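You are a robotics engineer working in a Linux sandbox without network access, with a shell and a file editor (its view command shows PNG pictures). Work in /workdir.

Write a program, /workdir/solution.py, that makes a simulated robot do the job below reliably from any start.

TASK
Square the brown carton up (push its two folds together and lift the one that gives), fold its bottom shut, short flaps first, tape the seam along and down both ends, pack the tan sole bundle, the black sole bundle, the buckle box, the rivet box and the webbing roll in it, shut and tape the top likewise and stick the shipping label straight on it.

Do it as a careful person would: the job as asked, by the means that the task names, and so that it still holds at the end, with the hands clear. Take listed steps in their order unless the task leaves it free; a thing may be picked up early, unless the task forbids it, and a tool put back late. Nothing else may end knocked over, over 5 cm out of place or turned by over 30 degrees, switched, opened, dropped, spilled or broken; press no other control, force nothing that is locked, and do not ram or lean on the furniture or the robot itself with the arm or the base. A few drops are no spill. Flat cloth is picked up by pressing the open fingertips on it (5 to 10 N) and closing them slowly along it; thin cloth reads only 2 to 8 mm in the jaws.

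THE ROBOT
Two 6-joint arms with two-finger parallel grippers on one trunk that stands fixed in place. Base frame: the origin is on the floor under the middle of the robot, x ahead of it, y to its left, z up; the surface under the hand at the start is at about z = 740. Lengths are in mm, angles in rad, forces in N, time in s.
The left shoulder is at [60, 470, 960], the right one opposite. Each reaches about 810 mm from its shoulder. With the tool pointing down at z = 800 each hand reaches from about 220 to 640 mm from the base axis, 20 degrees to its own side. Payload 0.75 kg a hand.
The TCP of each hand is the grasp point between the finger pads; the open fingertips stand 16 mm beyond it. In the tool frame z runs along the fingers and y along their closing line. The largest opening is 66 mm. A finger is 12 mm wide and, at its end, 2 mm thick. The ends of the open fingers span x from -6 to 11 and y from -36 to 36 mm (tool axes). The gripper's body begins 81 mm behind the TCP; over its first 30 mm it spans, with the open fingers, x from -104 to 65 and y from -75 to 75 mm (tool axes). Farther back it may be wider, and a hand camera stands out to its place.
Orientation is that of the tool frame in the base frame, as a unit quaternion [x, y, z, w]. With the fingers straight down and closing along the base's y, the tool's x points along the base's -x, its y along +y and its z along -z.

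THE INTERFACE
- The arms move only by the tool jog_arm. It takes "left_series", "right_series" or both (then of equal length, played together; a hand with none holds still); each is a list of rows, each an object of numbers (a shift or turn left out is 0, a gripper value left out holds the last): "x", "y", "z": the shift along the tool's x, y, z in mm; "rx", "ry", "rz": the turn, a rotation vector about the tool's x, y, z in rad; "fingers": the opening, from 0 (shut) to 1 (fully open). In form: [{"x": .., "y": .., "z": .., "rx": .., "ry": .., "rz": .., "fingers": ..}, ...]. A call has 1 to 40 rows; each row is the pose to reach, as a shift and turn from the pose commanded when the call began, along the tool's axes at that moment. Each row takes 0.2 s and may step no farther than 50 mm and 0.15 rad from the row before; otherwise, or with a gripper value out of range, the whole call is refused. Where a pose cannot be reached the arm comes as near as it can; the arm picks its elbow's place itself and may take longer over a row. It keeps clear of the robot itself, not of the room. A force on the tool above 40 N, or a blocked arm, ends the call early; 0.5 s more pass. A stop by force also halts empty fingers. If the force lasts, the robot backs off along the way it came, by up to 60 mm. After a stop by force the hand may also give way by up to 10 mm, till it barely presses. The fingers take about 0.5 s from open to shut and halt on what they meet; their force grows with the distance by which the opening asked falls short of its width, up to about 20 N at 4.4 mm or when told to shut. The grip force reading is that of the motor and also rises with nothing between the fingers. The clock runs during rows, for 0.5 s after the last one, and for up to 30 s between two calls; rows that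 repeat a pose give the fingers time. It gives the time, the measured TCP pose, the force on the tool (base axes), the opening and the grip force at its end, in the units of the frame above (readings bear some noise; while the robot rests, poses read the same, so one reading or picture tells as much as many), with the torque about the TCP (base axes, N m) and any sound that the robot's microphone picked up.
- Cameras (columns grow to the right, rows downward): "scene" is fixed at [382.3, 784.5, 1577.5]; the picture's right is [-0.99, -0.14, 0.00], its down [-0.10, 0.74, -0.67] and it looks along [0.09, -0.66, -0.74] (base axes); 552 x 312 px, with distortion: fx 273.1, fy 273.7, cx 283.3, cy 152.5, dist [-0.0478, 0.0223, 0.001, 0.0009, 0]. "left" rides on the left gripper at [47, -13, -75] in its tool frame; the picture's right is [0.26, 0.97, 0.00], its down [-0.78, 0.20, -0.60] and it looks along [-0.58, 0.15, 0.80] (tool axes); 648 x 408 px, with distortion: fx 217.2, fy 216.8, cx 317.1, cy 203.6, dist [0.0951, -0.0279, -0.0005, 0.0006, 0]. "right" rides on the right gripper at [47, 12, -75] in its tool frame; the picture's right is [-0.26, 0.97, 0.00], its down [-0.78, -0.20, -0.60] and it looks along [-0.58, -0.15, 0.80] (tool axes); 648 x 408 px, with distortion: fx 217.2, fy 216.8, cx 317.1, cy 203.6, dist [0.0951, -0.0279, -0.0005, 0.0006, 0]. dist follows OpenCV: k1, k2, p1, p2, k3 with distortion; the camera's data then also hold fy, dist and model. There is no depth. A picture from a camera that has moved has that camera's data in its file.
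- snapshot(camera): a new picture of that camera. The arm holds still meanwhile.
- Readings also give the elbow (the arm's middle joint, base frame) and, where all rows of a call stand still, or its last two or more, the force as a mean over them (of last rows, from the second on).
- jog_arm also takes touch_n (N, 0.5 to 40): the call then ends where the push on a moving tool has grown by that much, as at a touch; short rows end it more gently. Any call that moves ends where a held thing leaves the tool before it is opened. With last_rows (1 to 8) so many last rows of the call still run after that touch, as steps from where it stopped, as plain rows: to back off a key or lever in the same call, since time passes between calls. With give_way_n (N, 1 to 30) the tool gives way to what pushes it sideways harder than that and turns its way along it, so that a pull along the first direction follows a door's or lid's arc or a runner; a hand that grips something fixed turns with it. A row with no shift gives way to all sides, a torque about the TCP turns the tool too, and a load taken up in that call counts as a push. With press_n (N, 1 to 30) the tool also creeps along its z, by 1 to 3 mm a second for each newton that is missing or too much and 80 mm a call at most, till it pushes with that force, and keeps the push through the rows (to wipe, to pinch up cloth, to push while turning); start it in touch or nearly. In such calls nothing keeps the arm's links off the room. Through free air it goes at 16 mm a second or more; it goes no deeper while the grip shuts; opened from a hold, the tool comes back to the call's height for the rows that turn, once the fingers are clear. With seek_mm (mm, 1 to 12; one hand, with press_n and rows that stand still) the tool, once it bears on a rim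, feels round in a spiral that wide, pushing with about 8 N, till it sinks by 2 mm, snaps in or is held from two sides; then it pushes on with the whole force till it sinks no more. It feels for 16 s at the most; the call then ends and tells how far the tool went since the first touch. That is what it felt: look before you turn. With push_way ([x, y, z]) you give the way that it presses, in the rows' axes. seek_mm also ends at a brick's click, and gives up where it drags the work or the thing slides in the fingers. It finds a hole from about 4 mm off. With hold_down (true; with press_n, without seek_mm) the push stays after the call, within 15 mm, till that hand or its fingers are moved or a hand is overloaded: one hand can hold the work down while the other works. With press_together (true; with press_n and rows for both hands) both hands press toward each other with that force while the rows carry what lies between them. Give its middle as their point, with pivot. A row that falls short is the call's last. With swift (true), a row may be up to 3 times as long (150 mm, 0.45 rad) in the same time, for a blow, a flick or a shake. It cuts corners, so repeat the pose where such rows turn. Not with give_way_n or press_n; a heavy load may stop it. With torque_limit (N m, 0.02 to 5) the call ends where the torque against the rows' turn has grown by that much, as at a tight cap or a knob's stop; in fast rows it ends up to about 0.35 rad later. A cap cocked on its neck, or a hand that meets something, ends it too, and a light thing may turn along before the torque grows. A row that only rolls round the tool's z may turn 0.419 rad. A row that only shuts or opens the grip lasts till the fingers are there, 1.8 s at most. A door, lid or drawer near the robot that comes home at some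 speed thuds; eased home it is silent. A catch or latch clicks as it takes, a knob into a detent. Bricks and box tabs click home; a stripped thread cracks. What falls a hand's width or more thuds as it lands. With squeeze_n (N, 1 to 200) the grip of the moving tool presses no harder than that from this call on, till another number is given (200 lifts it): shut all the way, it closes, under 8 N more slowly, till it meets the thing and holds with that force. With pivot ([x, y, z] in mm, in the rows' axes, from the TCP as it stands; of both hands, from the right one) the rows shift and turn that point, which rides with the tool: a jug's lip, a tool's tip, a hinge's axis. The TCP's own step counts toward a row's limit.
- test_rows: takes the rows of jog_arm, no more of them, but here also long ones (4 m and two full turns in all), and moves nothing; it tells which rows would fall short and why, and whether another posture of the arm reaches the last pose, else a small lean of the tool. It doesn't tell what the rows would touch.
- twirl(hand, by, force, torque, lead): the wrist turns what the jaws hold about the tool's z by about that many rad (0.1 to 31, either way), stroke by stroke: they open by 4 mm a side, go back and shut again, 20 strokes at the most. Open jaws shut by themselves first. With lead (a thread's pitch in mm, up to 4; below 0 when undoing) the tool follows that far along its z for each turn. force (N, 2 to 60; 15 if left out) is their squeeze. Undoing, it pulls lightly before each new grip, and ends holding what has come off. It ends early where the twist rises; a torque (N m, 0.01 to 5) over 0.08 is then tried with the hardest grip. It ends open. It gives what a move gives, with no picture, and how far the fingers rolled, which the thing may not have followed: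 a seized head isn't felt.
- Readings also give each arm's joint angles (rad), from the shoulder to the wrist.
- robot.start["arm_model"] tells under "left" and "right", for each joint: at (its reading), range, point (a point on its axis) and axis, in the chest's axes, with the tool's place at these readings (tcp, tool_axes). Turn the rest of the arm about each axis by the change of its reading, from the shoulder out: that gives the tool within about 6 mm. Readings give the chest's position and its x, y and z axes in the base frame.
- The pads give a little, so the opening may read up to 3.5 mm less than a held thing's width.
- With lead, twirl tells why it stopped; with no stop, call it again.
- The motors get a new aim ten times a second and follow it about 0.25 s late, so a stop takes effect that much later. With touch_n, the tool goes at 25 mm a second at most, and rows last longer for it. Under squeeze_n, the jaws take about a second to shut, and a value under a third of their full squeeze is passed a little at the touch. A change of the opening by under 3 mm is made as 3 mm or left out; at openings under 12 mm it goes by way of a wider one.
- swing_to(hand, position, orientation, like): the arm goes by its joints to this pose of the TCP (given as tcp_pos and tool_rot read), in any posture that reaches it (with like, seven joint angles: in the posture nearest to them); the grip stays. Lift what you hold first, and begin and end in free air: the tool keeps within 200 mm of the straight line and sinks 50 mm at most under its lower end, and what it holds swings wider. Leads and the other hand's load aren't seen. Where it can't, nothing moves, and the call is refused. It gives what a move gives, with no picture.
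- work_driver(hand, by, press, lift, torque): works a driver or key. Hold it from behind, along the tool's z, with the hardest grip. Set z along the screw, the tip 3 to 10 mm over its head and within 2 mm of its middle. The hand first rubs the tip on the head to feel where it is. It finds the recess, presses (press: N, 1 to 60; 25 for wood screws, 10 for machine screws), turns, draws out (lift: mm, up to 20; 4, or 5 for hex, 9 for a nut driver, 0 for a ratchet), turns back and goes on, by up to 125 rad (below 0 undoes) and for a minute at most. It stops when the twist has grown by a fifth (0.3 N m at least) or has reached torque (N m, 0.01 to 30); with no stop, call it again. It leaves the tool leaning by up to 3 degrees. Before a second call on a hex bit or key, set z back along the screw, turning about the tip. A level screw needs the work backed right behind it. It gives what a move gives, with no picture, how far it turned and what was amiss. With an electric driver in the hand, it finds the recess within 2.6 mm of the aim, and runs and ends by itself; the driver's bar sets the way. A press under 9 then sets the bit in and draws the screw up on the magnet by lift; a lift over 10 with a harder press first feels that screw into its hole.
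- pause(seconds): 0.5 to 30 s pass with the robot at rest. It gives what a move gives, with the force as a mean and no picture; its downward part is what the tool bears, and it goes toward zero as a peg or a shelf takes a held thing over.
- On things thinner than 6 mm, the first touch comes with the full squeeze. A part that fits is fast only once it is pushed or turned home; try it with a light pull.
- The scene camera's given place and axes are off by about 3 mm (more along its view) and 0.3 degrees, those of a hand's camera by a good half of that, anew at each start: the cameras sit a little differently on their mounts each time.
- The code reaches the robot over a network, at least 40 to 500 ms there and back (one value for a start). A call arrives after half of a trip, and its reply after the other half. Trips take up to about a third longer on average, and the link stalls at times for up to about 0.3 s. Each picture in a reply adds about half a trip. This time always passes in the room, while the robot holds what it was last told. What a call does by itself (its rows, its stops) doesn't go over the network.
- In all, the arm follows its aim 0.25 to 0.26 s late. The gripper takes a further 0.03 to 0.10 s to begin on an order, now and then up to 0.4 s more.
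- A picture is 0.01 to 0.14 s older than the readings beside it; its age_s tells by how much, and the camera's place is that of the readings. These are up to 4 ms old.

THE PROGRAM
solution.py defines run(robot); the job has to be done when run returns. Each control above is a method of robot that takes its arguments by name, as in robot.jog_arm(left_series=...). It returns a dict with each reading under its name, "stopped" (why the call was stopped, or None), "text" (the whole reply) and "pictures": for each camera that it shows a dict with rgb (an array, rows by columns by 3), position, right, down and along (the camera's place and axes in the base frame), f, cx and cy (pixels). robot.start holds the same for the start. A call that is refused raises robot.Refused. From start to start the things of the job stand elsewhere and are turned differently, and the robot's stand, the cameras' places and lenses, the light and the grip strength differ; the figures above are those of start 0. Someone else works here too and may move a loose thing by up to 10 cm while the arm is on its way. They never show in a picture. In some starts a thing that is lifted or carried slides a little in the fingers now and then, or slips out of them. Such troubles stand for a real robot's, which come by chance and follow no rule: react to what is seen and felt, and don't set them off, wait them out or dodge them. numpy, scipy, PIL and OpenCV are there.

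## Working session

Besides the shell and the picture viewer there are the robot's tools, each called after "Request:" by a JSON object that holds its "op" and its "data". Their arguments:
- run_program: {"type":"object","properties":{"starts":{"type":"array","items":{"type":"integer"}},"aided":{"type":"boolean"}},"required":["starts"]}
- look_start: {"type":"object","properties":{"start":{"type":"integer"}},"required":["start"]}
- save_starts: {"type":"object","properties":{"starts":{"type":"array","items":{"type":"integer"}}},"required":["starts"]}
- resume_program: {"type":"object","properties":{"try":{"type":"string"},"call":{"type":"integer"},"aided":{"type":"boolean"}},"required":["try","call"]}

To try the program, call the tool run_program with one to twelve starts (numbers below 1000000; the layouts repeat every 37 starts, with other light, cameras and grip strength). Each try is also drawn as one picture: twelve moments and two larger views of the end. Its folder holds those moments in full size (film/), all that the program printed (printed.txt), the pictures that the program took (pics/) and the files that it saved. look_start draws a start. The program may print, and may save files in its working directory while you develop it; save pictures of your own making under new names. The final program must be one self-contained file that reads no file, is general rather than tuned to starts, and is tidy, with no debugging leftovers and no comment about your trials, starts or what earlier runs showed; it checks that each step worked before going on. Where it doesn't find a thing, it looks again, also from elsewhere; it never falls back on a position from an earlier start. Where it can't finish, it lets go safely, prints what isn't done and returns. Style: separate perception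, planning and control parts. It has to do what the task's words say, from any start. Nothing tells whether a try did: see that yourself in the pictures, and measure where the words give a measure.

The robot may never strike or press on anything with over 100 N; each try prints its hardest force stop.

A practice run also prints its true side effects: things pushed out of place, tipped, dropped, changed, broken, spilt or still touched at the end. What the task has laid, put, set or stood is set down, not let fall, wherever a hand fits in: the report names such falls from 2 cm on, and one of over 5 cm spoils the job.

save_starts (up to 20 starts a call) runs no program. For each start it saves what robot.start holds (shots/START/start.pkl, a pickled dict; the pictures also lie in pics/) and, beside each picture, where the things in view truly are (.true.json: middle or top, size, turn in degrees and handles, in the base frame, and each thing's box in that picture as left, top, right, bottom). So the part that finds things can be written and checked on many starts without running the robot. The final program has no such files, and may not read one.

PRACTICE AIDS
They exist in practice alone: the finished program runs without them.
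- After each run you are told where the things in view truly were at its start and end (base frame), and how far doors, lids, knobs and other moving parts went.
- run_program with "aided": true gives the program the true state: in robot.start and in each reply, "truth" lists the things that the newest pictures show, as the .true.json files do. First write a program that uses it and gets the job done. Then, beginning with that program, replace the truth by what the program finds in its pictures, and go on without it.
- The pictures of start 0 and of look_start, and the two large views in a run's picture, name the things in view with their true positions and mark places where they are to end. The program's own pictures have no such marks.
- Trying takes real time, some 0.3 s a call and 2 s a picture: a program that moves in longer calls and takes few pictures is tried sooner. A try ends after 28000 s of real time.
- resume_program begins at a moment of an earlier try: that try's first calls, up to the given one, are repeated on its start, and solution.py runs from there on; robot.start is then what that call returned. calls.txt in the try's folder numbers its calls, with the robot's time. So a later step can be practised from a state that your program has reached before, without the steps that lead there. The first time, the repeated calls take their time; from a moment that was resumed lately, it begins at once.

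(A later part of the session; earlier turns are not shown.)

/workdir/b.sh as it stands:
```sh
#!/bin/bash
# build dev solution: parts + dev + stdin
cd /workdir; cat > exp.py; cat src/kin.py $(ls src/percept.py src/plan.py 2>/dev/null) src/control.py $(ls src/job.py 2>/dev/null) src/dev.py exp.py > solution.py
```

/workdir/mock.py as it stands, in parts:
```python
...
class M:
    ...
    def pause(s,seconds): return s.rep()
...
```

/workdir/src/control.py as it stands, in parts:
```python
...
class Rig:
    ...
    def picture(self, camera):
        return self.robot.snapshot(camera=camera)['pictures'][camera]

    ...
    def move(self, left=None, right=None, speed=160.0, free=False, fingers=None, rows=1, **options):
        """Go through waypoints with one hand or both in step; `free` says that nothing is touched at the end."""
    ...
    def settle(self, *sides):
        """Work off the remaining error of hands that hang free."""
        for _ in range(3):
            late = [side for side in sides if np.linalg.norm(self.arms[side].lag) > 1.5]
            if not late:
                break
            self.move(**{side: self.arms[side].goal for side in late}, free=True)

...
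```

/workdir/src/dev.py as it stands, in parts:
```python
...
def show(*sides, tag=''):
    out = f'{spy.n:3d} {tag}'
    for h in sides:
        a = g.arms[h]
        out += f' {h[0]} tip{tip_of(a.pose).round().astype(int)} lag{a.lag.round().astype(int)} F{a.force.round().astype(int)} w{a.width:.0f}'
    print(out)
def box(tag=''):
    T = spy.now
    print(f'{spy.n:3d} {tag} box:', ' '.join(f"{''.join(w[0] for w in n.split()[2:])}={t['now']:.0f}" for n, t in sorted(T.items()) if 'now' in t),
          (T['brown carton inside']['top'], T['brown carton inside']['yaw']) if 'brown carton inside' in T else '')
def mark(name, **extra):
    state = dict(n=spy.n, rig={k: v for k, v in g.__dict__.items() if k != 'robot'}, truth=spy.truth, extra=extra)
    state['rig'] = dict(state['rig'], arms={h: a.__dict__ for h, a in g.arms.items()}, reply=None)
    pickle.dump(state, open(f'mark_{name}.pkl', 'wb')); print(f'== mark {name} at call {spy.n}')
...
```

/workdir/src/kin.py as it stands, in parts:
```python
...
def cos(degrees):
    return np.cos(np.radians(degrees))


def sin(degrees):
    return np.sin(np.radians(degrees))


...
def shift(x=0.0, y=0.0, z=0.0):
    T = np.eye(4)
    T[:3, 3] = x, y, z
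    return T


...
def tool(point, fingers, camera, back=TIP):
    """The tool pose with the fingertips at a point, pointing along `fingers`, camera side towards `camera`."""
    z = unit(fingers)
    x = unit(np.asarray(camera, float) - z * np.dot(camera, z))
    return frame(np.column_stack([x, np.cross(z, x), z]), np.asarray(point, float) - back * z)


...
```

```bash
cd /workdir && cat src/control.py && cat src/job.py && cat src/dev.py && cat src/exp.py 2>/dev/null || cat exp.py
```

```text
# ======================================================================
# Control: soft arms made to follow poses
# ======================================================================

FRICTION_BAND = vec(0.005, 0.010, 0.008, 0.003, 0.0023, 0.005)
SAG = np.array([[0, 0, 0, 0], [0.0165, 0.010, 0.0024, 0], [0, 0.0098, 0.0022, 0],
                [0, 0, 0.009, 0], [0, 0, 0.005, 0], [0, 0, 0, 0]])
COMPLIANCE = vec(0.0105, 0.0035, 0.003, 0.022, 0.0125, 0.012)
ROW_TIME, ROW_SHIFT, ROW_TURN = 0.2, 32.0, 0.10


class Arm:
    """One arm: turns wanted tool poses into commands that allow for sag and joint friction."""

    def __init__(self, side, reading):
        self.side = side
        self.bias = np.zeros(6)
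        self.way = np.zeros(6)
        self.push = np.zeros(3)
        self.push_at = vec(0, 0, TIP)
        self.weight, self.weight_at = 0.0, np.zeros(3)
        self.read(reading)
        self.rejoin()
        self.command = forward(side, self.q - self.sag(self.q))

    def read(self, reading):
        self.q = np.delete(reading[self.side + '_joint angles'], 2)
        self.force = np.array(reading[self.side + '_wrist_force'])
        self.width = reading[self.side + '_grip_width']

    def sag(self, q):
        """How far the joints yield to gravity, to the load and to the push that the hand is to give."""
        axes, points, links = joint_axes(self.side, q)
        torque = (np.cross(axes, place(links[3], self.push_at) - points) @ self.push
                  + np.cross(axes, place(links[3], self.weight_at) - points)[:, 2] * self.weight) / 1000
        return (SAG * gravity_levers(self.side, q)).sum(1) - COMPLIANCE * torque

    def misread(self, q):
        return np.zeros(6)

    @property
    def pose(self):
        """Where the tool is believed to be."""
        return forward(self.side, self.q + self.misread(self.q))

    @property
    def lag(self):
        """How far the fingertips are from where they were sent."""
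        return tip_of(self.pose) - tip_of(self.goal)

    def rejoin(self):
        """Take the present place as the goal, as after a stop."""
        self.goal, self.q_goal, self.push = self.pose, self.q.copy(), np.zeros(3)
        self.command = forward(self.side, self.q)

    def postures(self, poses):
        """The joint readings to aim for along a list of poses."""
        q, found = self.q_goal + self.misread(self.q_goal), []
        for T in poses:
            after = nearest_posture(self.side, T, q)
            if after is None or joint_margin(after) < 0.03 or np.abs(after - q).max() > 0.9:
                raise Trouble(f'the {self.side} arm cannot reach {np.round(T[:3, 3])}')
            q = after
            found.append(q - self.misread(q))
        return found

    def rows(self, poses, pushes, fingers):
        start, rows = inv(self.command), []
        for T, q, self.push in zip(poses, self.postures(poses), pushes):
            self.way = np.clip(self.way + (q - self.q_goal) / 0.0015, -1, 1)
            self.goal, self.q_goal = T, q
            self.command = forward(self.side, q - self.sag(q) + FRICTION_BAND * self.way + self.bias)
            rows.append(dict(zip(('x', 'y', 'z', 'rx', 'ry', 'rz'), as_six(start @ self.command).tolist())))
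            if fingers is not None:
                rows[-1]['fingers'] = float(np.clip(fingers / 66.0, 0, 1))
        return rows

    def learn(self, gain):
        """Fold the error left after a move through free air into later commands."""
        self.bias += gain * np.clip(self.q_goal - self.q, -0.05, 0.05)


class Rig:
    """Both arms and the cameras."""

    def __init__(self, robot):
        self.robot = robot
        self.arms = {side: Arm(side, robot.start) for side in SIDE}
        self.reply = robot.start

    def take(self, reply):
        self.reply = reply
        for arm in self.arms.values():
            arm.read(reply)

    def picture(self, camera):
        return self.robot.snapshot(camera=camera)['pictures'][camera]

    def play(self, tracks, fingers=None, push=None, **options):
        """Run equally long lists of poses, one row each.  Returns why it stopped early, or None.

        `push` gives, for a hand, the force that it is to exert by the last row, or one for each row."""
        fingers = fingers if isinstance(fingers, dict) else dict.fromkeys(tracks, fingers)
        pushes = {}
        for side, track in tracks.items():
            arm = self.arms[side]
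            arm.postures(track)
            wanted = np.array((push or {}).get(side, arm.push), float)
            pushes[side] = wanted if wanted.ndim == 2 else np.linspace(arm.push, wanted, len(track) + 1)[1:]
        for first in range(0, len(next(iter(tracks.values()))), 40):
            series = {side + '_series': self.arms[side].rows(track[first:first + 40], pushes[side][first:],
                                                              fingers.get(side))
                      for side, track in tracks.items()}
            self.take(self.robot.jog_arm(**series, **options))
            stopped = self.reply['stopped'] or ('short of its goal' if 'out of reach' in self.reply['text'] else None)
            if stopped:
                for side in tracks:
                    self.arms[side].rejoin()
                return stopped
        return None

    def move(self, left=None, right=None, speed=160.0, free=False, fingers=None, rows=1, **options):
        """Go through waypoints with one hand or both in step; `free` says that nothing is touched at the end."""
        ways = {side: way if isinstance(way, list) else [way]
                for side, way in (('left', left), ('right', right)) if way is not None}
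        count = max(len(way) for way in ways.values())
        ways = {side: [self.arms[side].goal] + way + way[-1:] * (count - len(way)) for side, way in ways.items()}
        step = min(ROW_SHIFT, speed * ROW_TIME)
        turn = min(ROW_TURN, step / 100)
        tracks = {side: [] for side in ways}
        for k in range(count):
            gaps = [as_six(inv(way[k]) @ way[k + 1]) for way in ways.values()]
            n = max(rows, *(int(np.ceil(max(np.linalg.norm(g[:3]) / step, np.linalg.norm(g[3:]) / turn))) for g in gaps))
            for side, way in ways.items():
                tracks[side] += [between(way[k], way[k + 1], i / n) for i in range(1, n + 1)]
        stopped = self.play(tracks, fingers, **options)
        if free and not stopped:
            for side in ways:
                self.arms[side].learn(0.7)
        return stopped

    def go(self, side, way, **options):
        return self.move(**{side: way}, **options)

    def settle(self, *sides):
        """Work off the remaining error of hands that hang free."""
        for _ in range(3):
            late = [side for side in sides if np.linalg.norm(self.arms[side].lag) > 1.5]
            if not late:
                break
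            self.move(**{side: self.arms[side].goal for side in late}, free=True)

    def grip(self, side, width, rows=3, **options):
        self.play({side: [self.arms[side].goal] * rows}, width, **options)
        return self.arms[side].width

    def swing(self, side, T, flipped=False):
        """Go by the joints to a pose in free air, in the chosen wrist posture."""
        arm, found = self.arms[side], inverse(side, T)
        if not found or joint_margin(found[flipped]) < 0.03:
            raise Trouble(f'the {side} arm cannot reach {np.round(T[:3, 3])}')
        q = found[flipped] - arm.misread(found[flipped])
        arm.way = np.sign(q - arm.q)
        aim = q - arm.sag(q) + FRICTION_BAND * arm.way
        command = forward(side, aim)
        self.take(self.robot.swing_to(hand=side, position=command[:3, 3].tolist(), like=np.insert(aim, 2, 0).tolist(),
                                      orientation=Rotation.from_matrix(command[:3, :3]).as_quat().tolist()))
        arm.goal, arm.q_goal, arm.command, arm.bias = T, q, command, np.zeros(6)
        arm.learn(0.7)


def touch_down(rig, sides, depth):
    """Lower the hands until they rest on something; returns the fingertip heights there."""
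    start = {s: rig.arms[s].goal for s in sides}
    found, gone = {}, 0.0
    while len(found) < len(sides) and gone < depth:
        gone += 3.0
        rig.move(**{s: shift(z=-gone) @ start[s] for s in sides if s not in found}, speed=20)
        for s in sides:
            if s not in found and rig.arms[s].lag[2] > 3.0:
                found[s] = tip_of(rig.arms[s].pose)[2]
    return found


import pickle, os, sys, copy
np.set_printoptions(precision=1, suppress=True, linewidth=200)
RESUME = None
class Spy:
    """dev proxy: counts calls, logs replies and state"""
    def __init__(s, robot):
        s.r = robot; s.Refused = robot.Refused; s.start = robot.start; s.n = 0; s.truth = {}; s.log = []; s.rig = None; s.now={}
        s.see(robot.start, 'start', {})
    def see(s, r, name, kw):
        s.now = {t['name']: t for t in r.get('truth', [])}
        s.truth.update(s.now)
        pics = r.get('pictures', {})
        for c, p in pics.items():
            if not MOCK: cv2.imwrite(f'p{s.n:03d}_{c}.png', np.ascontiguousarray(p['rgb'][:, :, ::-1]))
        e = {k: v for k, v in r.items() if k != 'pictures'}
        e['cams'] = {c: {k: v for k, v in p.items() if k != 'rgb'} for c, p in pics.items()}
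        s.log.append(dict(n=s.n, name=name, reply=e, arms=copy.deepcopy({h: a.__dict__ for h, a in s.rig.arms.items()}) if s.rig else None))
        extra = [l for l in r.get('text', '').split('\n') if not l.startswith(('t:', 'left_', 'right_', 'chest', 'left joints', 'right joints', 'taken'))]
        extra=[l for l in extra if l and not (l.startswith('stops so far') and not r['stopped'])]
        if extra and name != 'start': print(f'   !!{s.n}', ' / '.join(extra)[:230])
    def __getattr__(s, name):
        def call(**kw):
            r = getattr(s.r, name)(**kw); s.n += 1; s.see(r, name, kw); return r
        return call
def show(*sides, tag=''):
    out = f'{spy.n:3d} {tag}'
    for h in sides:
        a = g.arms[h]
        out += f' {h[0]} tip{tip_of(a.pose).round().astype(int)} lag{a.lag.round().astype(int)} F{a.force.round().astype(int)} w{a.width:.0f}'
    print(out)
def box(tag=''):
    T = spy.now
    print(f'{spy.n:3d} {tag} box:', ' '.join(f"{''.join(w[0] for w in n.split()[2:])}={t['now']:.0f}" for n, t in sorted(T.items()) if 'now' in t),
          (T['brown carton inside']['top'], T['brown carton inside']['yaw']) if 'brown carton inside' in T else '')
def mark(name, **extra):
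    state = dict(n=spy.n, rig={k: v for k, v in g.__dict__.items() if k != 'robot'}, truth=spy.truth, extra=extra)
    state['rig'] = dict(state['rig'], arms={h: a.__dict__ for h, a in g.arms.items()}, reply=None)
    pickle.dump(state, open(f'mark_{name}.pkl', 'wb')); print(f'== mark {name} at call {spy.n}')
MOCK = False
def run(robot):
    global g, spy, L, R, S
    spy = Spy(robot); g = Rig(spy); spy.rig = g; S = {}
    if RESUME:
        state = pickle.load(open(f'/workdir/runs/{RESUME[0]}/mark_{RESUME[1]}.pkl', 'rb'))
        for h, d in state['rig'].pop('arms').items(): g.arms[h].__dict__.update(d)
        state['rig'].pop('reply'); g.__dict__.update(state['rig'])
        spy.n = state['n']; spy.truth = dict(state['truth'], **spy.truth); S = state['extra']
        if MOCK: robot.adopt(g)
    L, R = g.arms['left'], g.arms['right']
    try: main()
    except Trouble as e:
        import traceback; print('TROUBLE', e, [f.lineno for f in traceback.extract_tb(sys.exc_info()[2]) if f.name == 'main'], traceback.extract_tb(sys.exc_info()[2])[1].line)
    finally: pickle.dump(spy.log, open('log.pkl', 'wb'))

def ang():
    for n, t in spy.now.items():
        if n.endswith(('left wall', 'right wall')): return t['now']
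        if n.endswith('back wall'): return 180 - t['now']
    return -1
RESUME=('009_start1','down')
def main():
    yl=210; yr=-170; zl=S['zl']-2; zr=S['zr']-2; x=430
    def Lc(y,z,t): return tool((x-28,y,z),(0,-sin(t),-cos(t)),(-1,0,0))
    def Rc(y,z,t): return tool((x-28,y,z),(0,sin(t),-cos(t)),(-1,0,0))
    g.move(shift(z=100)@L.goal,shift(z=100)@R.goal)
    tr,hr=20,9
    g.move(Lc(yl+12,800,25),Rc(yr-14,800,tr),fingers=0,free=True)
    g.move(Lc(yl+12,zl+8,25),Rc(yr-14,zr+hr+6,tr),free=True)
    g.move(Lc(yl+12,zl+1,25),Rc(yr-14,zr+hr,tr),speed=20)
    g.move(Lc(yl+1,zl+1,25),Rc(yr-1,zr+hr,tr),speed=20); show('left','right')
    def at(a,f,**k):
        y1=yl+1-120*(1-cos(a)); y2=y1-222-160*cos(a)
        g.move(Lc(y1,zl+1.5,np.interp(a,(50,80),(25,42))),Rc(y2,zr+hr+160*(sin(a)-sin(2)),tr),speed=30,push={'left':(0,-f,0),'right':(0,f,0)},**k)
        show('left','right',tag=f'{a} {f} ang {ang()}')
    at(2,8,rows=2); at(5,8); 
    for f in (10,12,14,16,18,20): at(5,f)
    at(10,15); at(15,10); at(22,7); at(30,5); at(40,5); at(50,5); at(60,5); at(70,5); at(80,5); at(90,5); box()
    g.picture('scene'); g.picture('left')
    mark('up')
    at(85,0); at(75,0); at(65,0); box()
    g.move(right=shift(y=-30,z=40)@R.goal,speed=40); box()
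    spy.pause(seconds=5); box()
    g.picture('scene')
```

View /workdir/start0/pics/000_scene.png

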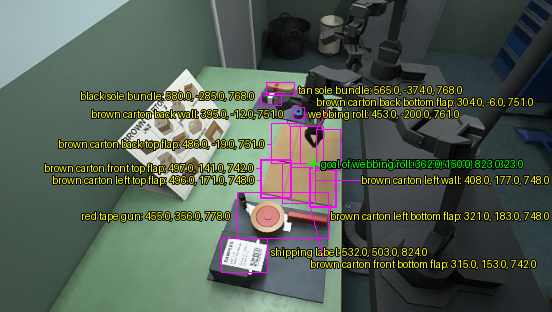

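```bash
cd /workdir && python3 -c "
import json
d=json.load(open('shots/1/pics/000_scene.true.json'))
for t in (d if isinstance(d,list) else d.get('things',d)): print(json.dumps(t)[:400])
"; cat truthutil.py mont.py mock.py; ls runs runs/012_start1 runs/012_start1/film
```

```text
{"name": "tan sole bundle", "centre": [405.0, -250.0, 768.0], "size": [54.0, 142.0, 38.0], "yaw": -87.0, "tilt": 0, "foot_top_z": [749.0, 787.0], "box": [295, 108, 326, 125]}
{"name": "brown carton inside", "top": [395.0, 100.0, 823.0], "size": [208.0, 148.0], "yaw": -90.0}
{"name": "black sole bundle", "centre": [405.0, -340.0, 768.0], "size": [49.0, 129.0, 38.0], "yaw": -87.0, "tilt": 0, "foot_top_z": [749.0, 787.0], "box": [305, 97, 334, 110]}
{"name": "buckle box", "centre": [560.0, -242.0, 767.0], "size": [48.0, 75.0, 36.0], "yaw": -94.0, "tilt": 0, "foot_top_z": [749.0, 785.0], "box": [267, 100, 288, 118]}
{"name": "rivet box", "centre": [560.0, -320.0, 765.0], "size": [42.0, 60.0, 32.0], "yaw": -94.0, "tilt": 0, "foot_top_z": [749.0, 781.0], "box": [276, 93, 293, 106]}
{"name": "webbing roll", "centre": [545.0, -403.0, 761.0], "size": [54.0, 54.0, 25.0], "yaw": -90.0, "tilt": 0, "foot_top_z": [749.0, 774.0], "box": [288, 86, 300, 97]}
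{"name": "shipping label", "centre": [525.0, 460.0, 824.0], "size": [76.0, 114.0, 0.0], "yaw": -90.0, "tilt": 0, "foot_top_z": [823.0, 825.0], "box": [154, 227, 206, 269]}
{"name": "brown carton right bottom flap", "centre": [353.0, -90.0, 745.0], "handles": [[320.0, -64.0, 744.0]], "moves": "turns", "axis": [0.0, 1.0, -0.03], "pivot": [393.0, -90.0, 745.0], "now": -0.0, "shut_open": [90.0, 0.0]}
{"name": "brown carton back bottom flap", "centre": [349.0, -60.0, 751.0], "handles": [[316.0, -95.0, 751.0]], "moves": "turns", "axis": [0.0, -1.0, 0.0], "pivot": [389.0, -60.0, 751.0], "now": 0.0, "shut_open": [90.0, 0.0], "box": [288, 133, 328, 177]}
{"name": "brown carton back wall", "centre": [440.0, -60.0, 751.0], "moves": "turns", "axis": [-1.0, 0.0, 0.0], "pivot": [440.0, -170.0, 749.0], "now": 178.0, "shut_open": [90.0, 0.0], "box": [262, 126, 309, 171]}
{"name": "sample board", "centre": [470.0, -325.0, 744.0], "size": [240.0, 300.0, 9.0], "yaw": -90.0, "tilt": 0, "foot_top_z": [740.0, 749.0], "box": [262, 86, 343, 134]}
{"name": "brown carton left bottom flap", "centre": [353.0, 130.0, 748.0], "handles": [[320.0, 105.0, 749.0]], "moves": "turns", "axis": [0.0, -1.0, 0.03], "pivot": [393.0, 130.0, 748.0], "now": 0.0, "shut_open": [90.0, 0.0], "box": [268, 171, 308, 215]}
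{"name": "brown carton front bottom flap", "centre": [349.0, 100.0, 742.0], "handles": [[316.0, 136.0, 742.0]], "moves": "turns", "axis": [0.0, 1.0, 0.0], "pivot": [389.0, 100.0, 742.0], "now": 0.0, "shut_open": [90.0, 0.0], "box": [271, 168, 315, 216]}
{"name": "brown carton back top flap", "centre": [531.0, -60.0, 751.0], "handles": [[564.0, -60.0, 751.0]], "moves": "turns", "axis": [0.0, 1.0, 0.0], "pivot": [491.0, -60.0, 751.0], "now": 0.0, "shut_open": [90.0, 0.0], "box": [243, 122, 285, 162]}
{"name": "brown carton left wall", "centre": [440.0, 130.0, 748.0], "moves": "turns", "axis": [-1.0, 0.0, 0.0], "pivot": [440.0, 50.0, 749.0], "now": 2.0, "shut_open": [90.0, 0.0], "box": [242, 163, 287, 207]}
{"name": "brown carton left top flap", "centre": [527.0, 130.0, 748.0], "handles": [[560.0, 130.0, 748.0]], "moves": "turns", "axis": [0.0, 1.0, -0.03], "pivot": [487.0, 130.0, 748.0], "now": 0.0, "shut_open": [90.0, 0.0], "box": [222, 157, 263, 196]}
import json,glob,pickle
def things(s):
    T={}
    for c in ('scene','left','right'):
        for t in json.load(open(f'shots/{s}/pics/000_{c}.true.json'))['things']:
            T.setdefault(t['name'],t)
    return T
import sys,cv2,numpy as np,glob
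# usage: mont.py out cols scale files...
out,cols,sc=sys.argv[1],int(sys.argv[2]),float(sys.argv[3])
ims=[]
for f in sys.argv[4:]:
    crop=None
    if '@' in f: f,c=f.split('@'); crop=[int(v) for v in c.split(',')]
    im=cv2.imread(f)
    if crop: im=im[crop[1]:crop[3],crop[0]:crop[2]]
    im=cv2.resize(im,None,fx=sc,fy=sc,interpolation=cv2.INTER_CUBIC if sc>1 else cv2.INTER_AREA)
    cv2.putText(im,f.split('/')[-1][:-4],(3,12),0,.45,(0,255,255),1)
    ims.append(im)
H=max(i.shape[0] for i in ims);W=max(i.shape[1] for i in ims)
rows=(len(ims)+cols-1)//cols
M=np.zeros((rows*H,cols*W,3),np.uint8)
for k,i in enumerate(ims): M[k//cols*H:k//cols*H+i.shape[0],k%cols*W:k%cols*W+i.shape[1]]=i
cv2.imwrite(out,M)
import sys,pickle,os,numpy as np
sys.path.insert(0,'/workdir')
ns={}
exec(compile(open('/workdir/solution.py').read(),'/workdir/solution.py','exec'),ns); ns['MOCK']=True
from scipy.spatial.transform import Rotation
class M:
    class Refused(Exception): pass
    def __init__(s,start):
        s.start=pickle.load(open(f'/workdir/shots/{start}/start.pkl','rb'))
        import truthutil
        s.start['truth']=list(truthutil.things(start).values()); s.w={'left':66,'right':66}
    def adopt(s,g): s.start['truth']=list(ns['spy'].truth.values())
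    def rep(s):
        r=dict(s.start); r['pictures']={}; r['text']='t:'
        for h,a in ns['g'].arms.items():
            r[h+'_joint angles']=list(np.insert(a.q_goal,2,0)); r[h+'_grip_width']=s.w[h]
        return r
    def jog_arm(s,**k):
        for h in s.w:
            prev=np.eye(4)
            for r in k.get(h+'_series',[]):
                T=ns['nudge'](np.array([r[a] for a in ('x','y','z','rx','ry','rz')])); d=ns['as_six'](ns['inv'](prev)@T); prev=T
                if np.linalg.norm(d[:3])>50 or np.linalg.norm(d[3:])>.15: print('ROW TOO LONG',d)
                if 'fingers' in r: s.w[h]=r['fingers']*66
        return s.rep()
    def swing_to(s,hand,position,orientation,like=None):
        r=s.rep(); a=ns['g'].arms[hand]; q=np.delete(like,2); r[hand+'_joint angles']=list(np.insert(q+a.sag(q)-ns['FRICTION_BAND']*a.way,2,0)); return r
    def pause(s,seconds): return s.rep()
    def snapshot(s,camera): return dict(s.start,text='')
m=M(int(sys.argv[1]) if len(sys.argv)>1 else 0)
os.chdir('/tmp'); ns['run'](m)
runs:
002_start1
004_start0
005_start0
006_start0
007_start1
008_start1
008_start2
009_start1
010_start1
011_start1
012_start1

runs/012_start1:
calls.txt
film
film.png
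log.pkl
mark_up.pkl
p000_right.png
p035_scene.png
p036_left.png
p042_scene.png
pics
printed.txt
solution.py

runs/012_start1/film:
00_12s.png
01_18s.png
02_24s.png
03_29s.png
04_35s.png
05_41s.png
06_41s.png
07_44s.png
08_51s.png
09_56s.png
10_57s.png
11_57s.png
```

```bash
cd /workdir && sed -n '/^def ang/,$p' runs/011_start1/solution.py; tail -30 runs/011_start1/printed.txt; tail -45 runs/012_start1/printed.txt | head -24
```

```text
def ang():
    for n, t in spy.now.items():
        if n.endswith(('left wall', 'right wall')): return t['now']
        if n.endswith('back wall'): return 180 - t['now']
    return -1
RESUME=('009_start1','down')
def main():
    yl=210; yr=-170; zl=S['zl']-2; zr=S['zr']-2
    def Lc(y,z,t,x=402): return tool((x,y,z),(0,-sin(t),-cos(t)),(-1,0,0))
    def Rc(y,z,t,x=402): return tool((x,y,z),(0,sin(t),-cos(t)),(-1,0,0))
    g.move(shift(z=100)@L.goal,shift(z=100)@R.goal)
    for tr,hr,dy in ((20,9,0),(0,2,5),(17,2,3)):
        g.move(Lc(yl+12,800,25),Rc(yr-14,800,tr),fingers=0,free=True,push={'left':(0,0,0),'right':(0,0,0)})
        g.move(Lc(yl+12,zl+8,25),Rc(yr-14,zr+hr+6,tr),free=True)
        g.move(Lc(yl+12,zl+1,25),Rc(yr-14,zr+hr,tr),speed=20)
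        g.move(Lc(yl+1,zl+1,25),Rc(yr-1-dy,zr+hr,tr),speed=20); show('left','right')
        for f,up in ((5,0),(12,0),(12,10),(20,10),(27,10),(33,10),(33,20)):
            if g.move(Lc(yl+1,zl+1,25),Rc(yr-1-dy,zr+hr+up,tr),speed=20,rows=4,push={'left':(0,-f,0),'right':(0,f,0)}): break
            show('left','right',tag=f'{f} ang {ang()}')
            if ang()>6: break
        g.picture('right'); g.picture('left'); box()
        if ang()>6: break
        g.move(Lc(yl+1,zl+1,25),Rc(yr-1-dy,zr+hr,tr),rows=5,push={'left':(0,0,0),'right':(0,0,0)})
        g.move(Lc(yl+12,zl+5,25),Rc(yr-14,zr+hr+4,tr))
    mark('gave')
 16  l tip[401 211 744] lag[-1  0  1] F[-4  3  2] w0 r tip[ 402 -171  751] lag[0 0 0] F[-3 -2 -1] w0
 17 5 ang 2.0 l tip[402 210 744] lag[ 0 -1  1] F[-4  8  2] w0 r tip[ 402 -172  750] lag[ 0 -1 -1] F[-1 -8  2] w0
 18 12 ang 2.0 l tip[403 210 744] lag[ 1 -1  1] F[-1 12  2] w0 r tip[ 403 -172  750] lag[ 1 -1  0] F[  0 -13   2] w0
 19 12 ang 2.0 l tip[403 210 744] lag[ 1 -1  1] F[-1 12  0] w0 r tip[ 404 -172  759] lag[ 2 -1 -2] F[  2 -12  -3] w0
 20 20 ang 5.4 l tip[403 210 744] lag[ 1 -1  1] F[-2 22  1] w0 r tip[ 403 -171  760] lag[ 1  0 -1] F[  3 -20  -2] w0
 21 27 ang 5.6 l tip[402 210 743] lag[ 0 -1  0] F[-2 26  3] w0 r tip[ 403 -171  761] lag[1 0 0] F[  4 -24  -2] w0
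 22 33 ang 5.7 l tip[402 210 743] lag[ 0 -1  0] F[-2 32  2] w0 r tip[ 404 -171  761] lag[2 0 0] F[  4 -29   0] w0
   !!23 stops so far: 1 / stopped in row 4 (right hand): the arm was blocked; the commanded pose is now the measured one
 25  box: bbf=0 bw=176 fbf=0 lbf=0 ltf=0 lw=4 rbf=-0 
 31  l tip[402 211 743] lag[0 0 0] F[-3  2  1] w0 r tip[ 406 -178  747] lag[ 4 -2  3] F[-4 -5  3] w0
 32 5 ang 2.0 l tip[402 208 743] lag[ 0 -3  0] F[-1  6  2] w0 r tip[ 405 -173  747] lag[3 3 4] F[-2 -5  5] w0
 33 12 ang 2.0 l tip[401 204 744] lag[-1 -7  1] F[-2  7  3] w0 r tip[ 396 -155  749] lag[-6 21  5] F[-1 -2  0] w0
 34 12 ang 2.0 l tip[400 202 745] lag[-2 -9  2] F[-2  6  5] w0 r tip[ 394 -151  757] lag[-8 25  4] F[ 0  0 -2] w0
 35 20 ang 2.0 l tip[391 184 749] lag[-11 -27   5] F[-2  2  1] w0 r tip[ 386 -137  761] lag[-16  39   7] F[ 0  0 -3] w0
 36 27 ang 2.0 l tip[381 169 750] lag[-21 -42   7] F[-1  1  0] w0 r tip[ 380 -123  764] lag[-22  53  10] F[ 0 -1 -4] w0
 37 33 ang 2.0 l tip[373 160 751] lag[-29 -51   8] F[-2  1  0] w0 r tip[ 374 -109  768] lag[-28  67  15] F[ 1  1 -2] w0
 38 33 ang 2.0 l tip[374 160 751] lag[-28 -51   8] F[-2  2  0] w0 r tip[ 374 -109  778] lag[-28  67  14] F[ 1  0 -2] w0
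 40  box: bbf=0 btf=0 bw=178 fbf=0 ftf=0 lbf=0 ltf=0 lw=2 
 46  l tip[401 210 743] lag[-1 -1  0] F[-3  3  2] w0 r tip[ 406 -174  748] lag[4 0 4] F[-3 -4  7] w0
 47 5 ang 2.0 l tip[397 203 743] lag[-5 -8  0] F[-2  2  2] w0 r tip[ 401 -164  748] lag[-1 10  5] F[-2 -3  3] w0
 48 12 ang 2.0 l tip[394 195 744] lag[ -8 -16   1] F[-4  4  3] w0 r tip[ 393 -152  749] lag[-9 22  5] F[-2 -2  1] w0
 49 12 ang 2.0 l tip[394 195 744] lag[ -8 -16   1] F[-2  5  2] w0 r tip[ 394 -151  758] lag[-8 23  4] F[ 2  1 -3] w0
 50 20 ang 2.0 l tip[393 189 748] lag[ -9 -22   4] F[-2  7  6] w0 r tip[ 386 -139  760] lag[-16  35   7] F[ 1  1 -2] w0
 51 27 ang 2.0 l tip[380 169 751] lag[-22 -42   8] F[-3  0  0] w0 r tip[ 378 -128  763] lag[-24  46  10] F[ 0  0 -2] w0
 52 33 ang 2.0 l tip[374 159 752] lag[-28 -52   9] F[-2  1  1] w0 r tip[ 373 -118  766] lag[-29  56  12] F[ 0  0 -2] w0
 53 33 ang 2.0 l tip[374 159 752] lag[-28 -52   9] F[-3  2  1] w0 r tip[ 373 -116  776] lag[-29  58  12] F[-1  0 -3] w0
 55  box: bbf=0 btf=0 bw=178 fbf=0 lbf=0 ltf=0 lw=2 ([402.0, 76.0, 823.0], -87.0)
== mark gave at call 57
 16  l tip[401 211 743] lag[-1  0  0] F[-4  3  1] w0 r tip[ 402 -171  751] lag[0 0 0] F[-3 -2 -1] w0
 17 2 8 ang 2.0 l tip[402 211 743] lag[0 0 0] F[-2 10  0] w0 r tip[ 404 -171  751] lag[2 0 1] F[  0 -10   1] w0
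 18 5 8 ang 2.0 l tip[399 201 745] lag[-3 -9  1] F[-3  6  4] w0 r tip[ 395 -156  761] lag[-7 15  2] F[-1  0 -3] w0
 19 5 10 ang 2.0 l tip[398 199 746] lag[ -4 -11   3] F[-2  5  2] w0 r tip[ 394 -154  763] lag[-8 17  4] F[-1 -1 -3] w0
 20 5 12 ang 2.0 l tip[398 197 747] lag[ -4 -13   4] F[-1  6  5] w0 r tip[ 394 -149  765] lag[-8 22  6] F[ 3  1 -3] w0
 21 5 14 ang 2.0 l tip[393 188 748] lag[ -9 -22   5] F[-2  1  0] w0 r tip[ 392 -146  766] lag[-10  25   7] F[ 2  0 -2] w0
 22 5 16 ang 2.0 l tip[390 184 749] lag[-12 -27   5] F[-2  2  0] w0 r tip[ 390 -143  766] lag[-12  28   7] F[ 1  0 -2] w0
 23 5 18 ang 2.0 l tip[388 181 750] lag[-14 -30   6] F[-1  1 -1] w0 r tip[ 387 -140  766] lag[-15  31   7] F[ 0 -1 -3] w0
 24 5 20 ang 2.0 l tip[386 177 751] lag[-16 -33   7] F[-1  2 -1] w0 r tip[ 385 -138  768] lag[-17  33   8] F[ 0  0 -3] w0
 25 10 15 ang 2.0 l tip[389 179 750] lag[-13 -30   6] F[-2  0  2] w0 r tip[ 388 -141  779] lag[-14  29   7] F[ 0  1 -2] w0
 26 15 10 ang 2.0 l tip[392 184 749] lag[-10 -23   5] F[-4  2  2] w0 r tip[ 390 -148  790] lag[-12  22   3] F[ 0  0 -2] w0
 27 22 7 ang 2.0 l tip[395 185 748] lag[ -7 -17   5] F[-4  3  5] w0 r tip[ 393 -153  806] lag[-9 15  1] F[ 0  0 -3] w0
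 28 30 5 ang 2.0 l tip[398 184 748] lag[ -4 -11   5] F[-5  4  5] w0 r tip[ 394 -153  827] lag[-8 13  2] F[ 0  1 -4] w0
 29 40 5 ang 2.0 l tip[402 176 749] lag[ 0 -7  5] F[-3  5  6] w0 r tip[ 397 -152  849] lag[-5  9  1] F[ 0  0 -3] w0
 30 50 5 ang 2.0 l tip[403 161 749] lag[ 1 -7  5] F[-3  4  5] w0 r tip[ 397 -148  869] lag[-5  9  1] F[ 0  0 -3] w0
 31 60 5 ang 2.0 l tip[403 143 750] lag[ 1 -8  6] F[1 0 4] w0 r tip[ 397 -141  886] lag[-5 10  2] F[ 0 -2 -4] w0
 32 70 5 ang 2.0 l tip[404 127 751] lag[ 2 -5  7] F[-2  4  5] w0 r tip[ 396 -136  896] lag[-6  9  1] F[ 0  0 -3] w0
 33 80 5 ang 2.0 l tip[404 106 751] lag[ 2 -6  7] F[-2  5  6] w0 r tip[ 397 -129  905] lag[-5  9  3] F[-3 -3 -1] w0
 34 90 5 ang 2.0 l tip[405  85 751] lag[ 3 -6  8] F[-2  5  6] w0 r tip[ 396 -122  908] lag[-6  9  3] F[-4 -4  0] w0
 34  box: bbf=0 btf=0 bw=178 fbf=0 lbf=0 ltf=0 lw=2 rw=2 ([402.0, 60.0, 823.0], -89.0)
== mark up at call 36
 37 85 0 ang 2.0 l tip[401  92 751] lag[-1 -9  8] F[ 3 -4  2] w0 r tip[ 402 -134  905] lag[0 1 0] F[ 5  3 -1] w0
 38 75 0 ang 2.0 l tip[401 112 751] lag[ -1 -10   7] F[ 2 -5  2] w0 r tip[ 402 -141  899] lag[ 0  1 -1] F[ 4  5 -1] w0
 39 65 0 ang 2.0 l tip[402 133 751] lag[ 0 -8  7] F[ 3 -5  2] w0 r tip[ 401 -147  889] lag[-1  0 -2] F[2 2 0] w0
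```

```bash
cd /workdir && ./b.sh <<'E'
def ang():
    for n, t in spy.now.items():
        if n.endswith(('left wall', 'right wall')): return t['now']
        if n.endswith('back wall'): return 180 - t['now']
    return -1
RESUME=('009_start1','down')
def main():
    yl=210; yr=-170; zl=S['zl']-2; zr=S['zr']-2
    g.move(shift(z=100)@L.goal,shift(z=100)@R.goal)
    def Lp(x,z,t=35): return tool((x,22,z),(sin(t),0,-cos(t)),(-1,0,0))
    def Rm(y,z,t,w=66): return tool((440,y,z),(0,sin(t),-cos(t)),(-1,0,0))@shift(y=0)
    def Rf(y,z,t,w):
        T=tool((440,y,z),(0,sin(t),-cos(t)),(-1,0,0)); k=np.sign(T[2,1]); return T@shift(y=k*(w/2+1))
    w=30
    g.move(Lp(322,800),Rf(yr-14,790,42,w),fingers={'left':0,'right':w},free=True)
    g.move(Lp(322,762),Rf(yr-14,zr+8,42,w),free=True); g.settle('left','right')
    g.picture('left'); g.picture('right'); g.picture('scene')
    g.move(Lp(322,zl+7),Rf(yr-14,zr,42,w),speed=20); show('left','right'); box()
    g.move(Lp(322,zl+7),rows=3,push={'left':(0,0,-8)}); show('left','right'); box()
    g.move(right=Rf(yr+5,zr,42,w),speed=20); show('left','right'); box()
    g.move(right=Rf(yr+8,zr,42,w),speed=20); show('left','right'); box()
    def at(a,t=42,**k):
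        g.move(right=Rf(-10-150*cos(a),zr+150*sin(a),t,w),speed=30); show('left','right',tag=f'{a} ang {ang()}')
    for a in (3,6,10,15): at(a); 
    box(); g.picture('scene'); g.picture('left'); mark('a15')
    g.move(Lp(322,zl+7),rows=3,push={'left':(0,0,0)}); box()
    g.move(Lp(322,zl+60),speed=30); box(); spy.pause(seconds=3); box(); g.picture('scene')
E
python3 mock.py 1 | tail -5
```

```text
 25  box: bbf=0 btf=0 bw=178 fbf=0 ftf=0 lbf=0 ltf=0 lw=2 rbf=-0 rtf=-0 rw=2 ([395.0, 100.0, 823.0], -90.0)
== mark a15 at call 27
 28  box: bbf=0 btf=0 bw=178 fbf=0 ftf=0 lbf=0 ltf=0 lw=2 rbf=-0 rtf=-0 rw=2 ([395.0, 100.0, 823.0], -90.0)
 29  box: bbf=0 btf=0 bw=178 fbf=0 ftf=0 lbf=0 ltf=0 lw=2 rbf=-0 rtf=-0 rw=2 ([395.0, 100.0, 823.0], -90.0)
 30  box: bbf=0 btf=0 bw=178 fbf=0 ftf=0 lbf=0 ltf=0 lw=2 rbf=-0 rtf=-0 rw=2 ([395.0, 100.0, 823.0], -90.0)
```

Request:
{"op": "resume_program", "data": {"try": "runs/009_start1", "call": 11, "aided": true}}

```text
start 1: the program ran to its end; ended at 41 s after 23 calls; force stops 0; side effects: sample tan is still touched; picture: runs/013_start1/film.png
truly, at the start (base frame, mm): tan sole bundle middle [405.0, -250.0, 768.0], turned -87.0 degrees; brown carton inside top [395.0, 100.0, 823.0], turned -90.0 degrees; black sole bundle middle [405.0, -340.0, 768.0], turned -87.0 degrees; buckle box middle [560.0, -242.0, 767.0], turned -94.0 degrees; rivet box middle [560.0, -320.0, 765.0], turned -94.0 degrees; webbing roll middle [545.0, -403.0, 761.0], turned -90.0 degrees; shipping label middle [525.0, 460.0, 824.0], turned -90.0 degrees; brown carton right bottom flap middle [353.0, -90.0, 745.0], turned to -0.0 degrees (shut 90.0, open 0.0); brown carton back bottom flap middle [349.0, -60.0, 751.0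], turned to 0.0 degrees (shut 90.0, open 0.0); brown carton back wall middle [440.0, -60.0, 751.0], turned to 178.0 degrees (shut 90.0, open 0.0); sample board middle [470.0, -325.0, 744.0], turned -90.0 degrees; brown carton left bottom flap middle [353.0, 130.0, 748.0], turned to 0.0 degrees (shut 90.0, open 0.0); brown carton front bottom flap middle [349.0, 100.0, 742.0], turned to 0.0 degrees (shut 90.0, open 0.0); brown carton back top flap middle [531.0, -60.0, 751.0], turned to 0.0 degrees (shut 90.0, open 0.0); brown carton left wall middle [440.0, 130.0, 748.0], turned to 2.0 degrees (shut 90.0, open 0.0); brown carton left top flap middle [527.0, 130.0, 748.0], turned to 0.0 degrees (shut 90.0, open 0.0)
truly, at the end (base frame, mm): tan sole bundle middle [405.0, -245.0, 780.0], turned -87.0 degrees; brown carton inside top [396.0, 101.0, 824.0], turned -90.0 degrees; black sole bundle middle [405.0, -340.0, 768.0], turned -87.0 degrees; buckle box middle [560.0, -242.0, 767.0], turned -94.0 degrees; rivet box middle [560.0, -320.0, 765.0], turned -94.0 degrees; webbing roll middle [545.0, -403.0, 761.0], turned -90.0 degrees; shipping label middle [525.0, 460.0, 824.0], turned -90.0 degrees; brown carton right wall middle [440.0, -89.0, 745.0], turned to 2.0 degrees (shut 90.0, open 0.0); brown carton back bottom flap middle [349.0, -58.0, 751.0], turned to 0.8 degrees (shut 90.0, open 0.0); brown carton front bottom flap middle [349.0, 101.0, 742.0], turned to 0.0 degrees (shut 90.0, open 0.0); brown carton back wall middle [440.0, -59.0, 751.0], turned to 178.0 degrees (shut 90.0, open 0.0); brown carton right bottom flap middle [352.0, -89.0, 745.0], turned to -0.4 degrees (shut 90.0, open 0.0); brown carton right top flap middle [527.0, -89.0, 745.0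], turned to 0.0 degrees (shut 90.0, open 0.0); brown carton left bottom flap middle [353.0, 132.0, 749.0], turned to 0.0 degrees (shut 90.0, open 0.0); brown carton back top flap middle [531.0, -59.0, 751.0], turned to 0.0 degrees (shut 90.0, open 0.0); sample board middle [470.0, -325.0, 744.0], turned -90.0 degrees
truly, parts that move: brown carton right bottom flap turns from 90 (shut) to 0 (open) degrees: -0 at the start, -0.9 to -0 on the way, -0.4 at the end; brown carton back bottom flap turns from 90 (shut) to 0 (open) degrees: 0 at the start, 0 to 1.3 on the way, 0.8 at the end; brown carton back wall turns from 90 (shut) to 0 (open) degrees: 178 at the start, 178 to 178 on the way, 178 at the end; brown carton left bottom flap turns from 90 (shut) to 0 (open) degrees: 0 at the start, 0 to 0 on the way, 0 at the end; brown carton front bottom flap turns from 90 (shut) to 0 (open) degrees: 0 at the start, 0 to 0 on the way, 0 at the end; brown carton back top flap turns from 90 (shut) to 0 (open) degrees: 0 at the start, 0 to 0 on the way, 0 at the end; brown carton left wall turns from 90 (shut) to 0 (open) degrees: 2 at the start, 2 to 2 on the way, 2 at the end; brown carton left top flap turns from 90 (shut) to 0 (open) degrees: 0 at the start, 0 to 0 on the way, 0 at the end
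 21  l tip[323  19 758] lag[ 1 -3  9] F[-4  5 11] w0 r tip[ 446 -167  768] lag[ 6  5 15] F[-5  2 34] w26
 21  box: bbf=0 btf=0 bw=178 fbf=0 lbf=0 rbf=-0 rtf=-0 rw=2 ([396.0, 99.0, 823.0], -90.0)
 22  l tip[323  19 757] lag[ 1 -3  8] F[-2  5 18] w0 r tip[ 446 -167  768] lag[ 6  5 15] F[-3  1 34] w26
 22  box: bbf=1 btf=0 bw=178 fbf=0 lbf=0 rbf=-0 rtf=-0 rw=2 ([397.0, 99.0, 824.0], -90.0)
 23  l tip[323  19 757] lag[ 1 -3  8] F[-3  5 18] w0 r tip[ 448 -156  765] lag[ 8 -3 13] F[-5 -3 35] w26
 23  box: bbf=1 btf=0 bw=178 fbf=0 lbf=0 rbf=-0 rtf=-0 rw=2 ([397.0, 99.0, 824.0], -90.0)
 24  l tip[323  19 757] lag[ 1 -3  8] F[-4  3 19] w0 r tip[ 448 -154  764] lag[ 8 -4 12] F[-6 -4 36] w26
 24  box: bbf=1 btf=0 bw=178 fbf=0 lbf=0 rbf=-0 rtf=-0 rw=2 ([397.0, 99.0, 824.0], -90.0)
 25 3 ang 2.0 l tip[323  19 757] lag[ 1 -3  8] F[-4  6 19] w0 r tip[ 448 -153  765] lag[ 8 -5  5] F[ 2  0 22] w27
 26 6 ang 2.0 l tip[323  19 757] lag[ 1 -3  8] F[-4  6 20] w0 r tip[ 447 -155  767] lag[ 7 -8 -2] F[ 8  4 12] w28
 27 10 ang 2.0 l tip[323  19 757] lag[ 1 -3  8] F[-5  6 20] w0 r tip[ 443 -157  768] lag[  3 -11 -10] F[8 3 6] w29
 28 15 ang 2.0 l tip[323  19 757] lag[ 1 -3  8] F[-4  6 19] w0 r tip[ 437 -158  770] lag[ -3 -15 -22] F[4 2 1] w30
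 28  box: bbf=1 btf=0 bw=178 fbf=0 lbf=0 rbf=-1 rtf=-0 rw=2 ([397.0, 99.0, 824.0], -90.0)
== mark a15 at call 30
 31  box: bbf=1 btf=0 bw=178 fbf=0 lbf=0 rbf=-1 rtf=-0 rw=2 ([397.0, 99.0, 824.0], -90.0)
 32  box: bbf=1 btf=0 bw=178 fbf=0 lbf=0 rbf=-0 rtf=0 rw=2 ([396.0, 101.0, 824.0], -90.0)
 33  box: bbf=1 btf=0 bw=178 fbf=0 lbf=0 rbf=-0 rtf=0 rw=2 ([396.0, 101.0, 824.0], -90.0)
```

```bash
cd /workdir && ./b.sh <<'E'
def ang():
    for n, t in spy.now.items():
        if n.endswith(('left wall', 'right wall')): return t['now']
        if n.endswith('back wall'): return 180 - t['now']
    return -1
RESUME=('009_start1','down')
def main():
    yl=210; yr=-170; zl=S['zl']-2; zr=S['zr']-2; x=430
    def Lc(y,z,t): return tool((x-28,y,z),(0,-sin(t),-cos(t)),(-1,0,0))
    def Rc(y,z,t): return tool((x-28,y,z),(0,sin(t),-cos(t)),(-1,0,0))
    g.move(shift(z=100)@L.goal,shift(z=100)@R.goal)
    tr,hr=20,9
    g.move(Lc(yl+12,800,25),Rc(yr-14,800,tr),fingers=0,free=True)
    g.move(Lc(yl+12,zl+8,25),Rc(yr-14,zr+hr+6,tr),free=True)
    g.move(Lc(yl+12,zl+1,25),Rc(yr-14,zr+hr,tr),speed=20)
    g.move(Lc(yl+1,zl+1,25),Rc(yr-1,zr+hr,tr),speed=20); show('left','right')
    def at(a,f,**k):
        y1=yl+1-120*(1-cos(a)); y2=y1-222-160*cos(a)
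        g.move(Lc(y1,zl+1.5,np.interp(a,(50,80),(25,42))),Rc(y2,zr+hr+160*(sin(a)-sin(2)),tr),speed=30,push={'left':(0,-f,0),'right':(0,f,0)},**k)
        show('left','right',tag=f'{a} {f} ang {ang()}')
    at(2,16,rows=4); at(5,16); 
    for f in (18,20,23,26):
        at(5,f)
        if ang()>3: break
    at(10,18); at(15,14); at(22,12); at(30,10); at(40,10); at(50,10); at(60,10); at(70,10); at(80,10); at(90,10); box()
    g.picture('scene'); g.picture('left')
    mark('up')
    at(85,0); at(75,0); at(65,0); box()
    g.move(right=shift(y=-30,z=40)@R.goal,speed=40); box()
    spy.pause(seconds=5); box()
    g.picture('scene')
E
```

```text
(no output)
```

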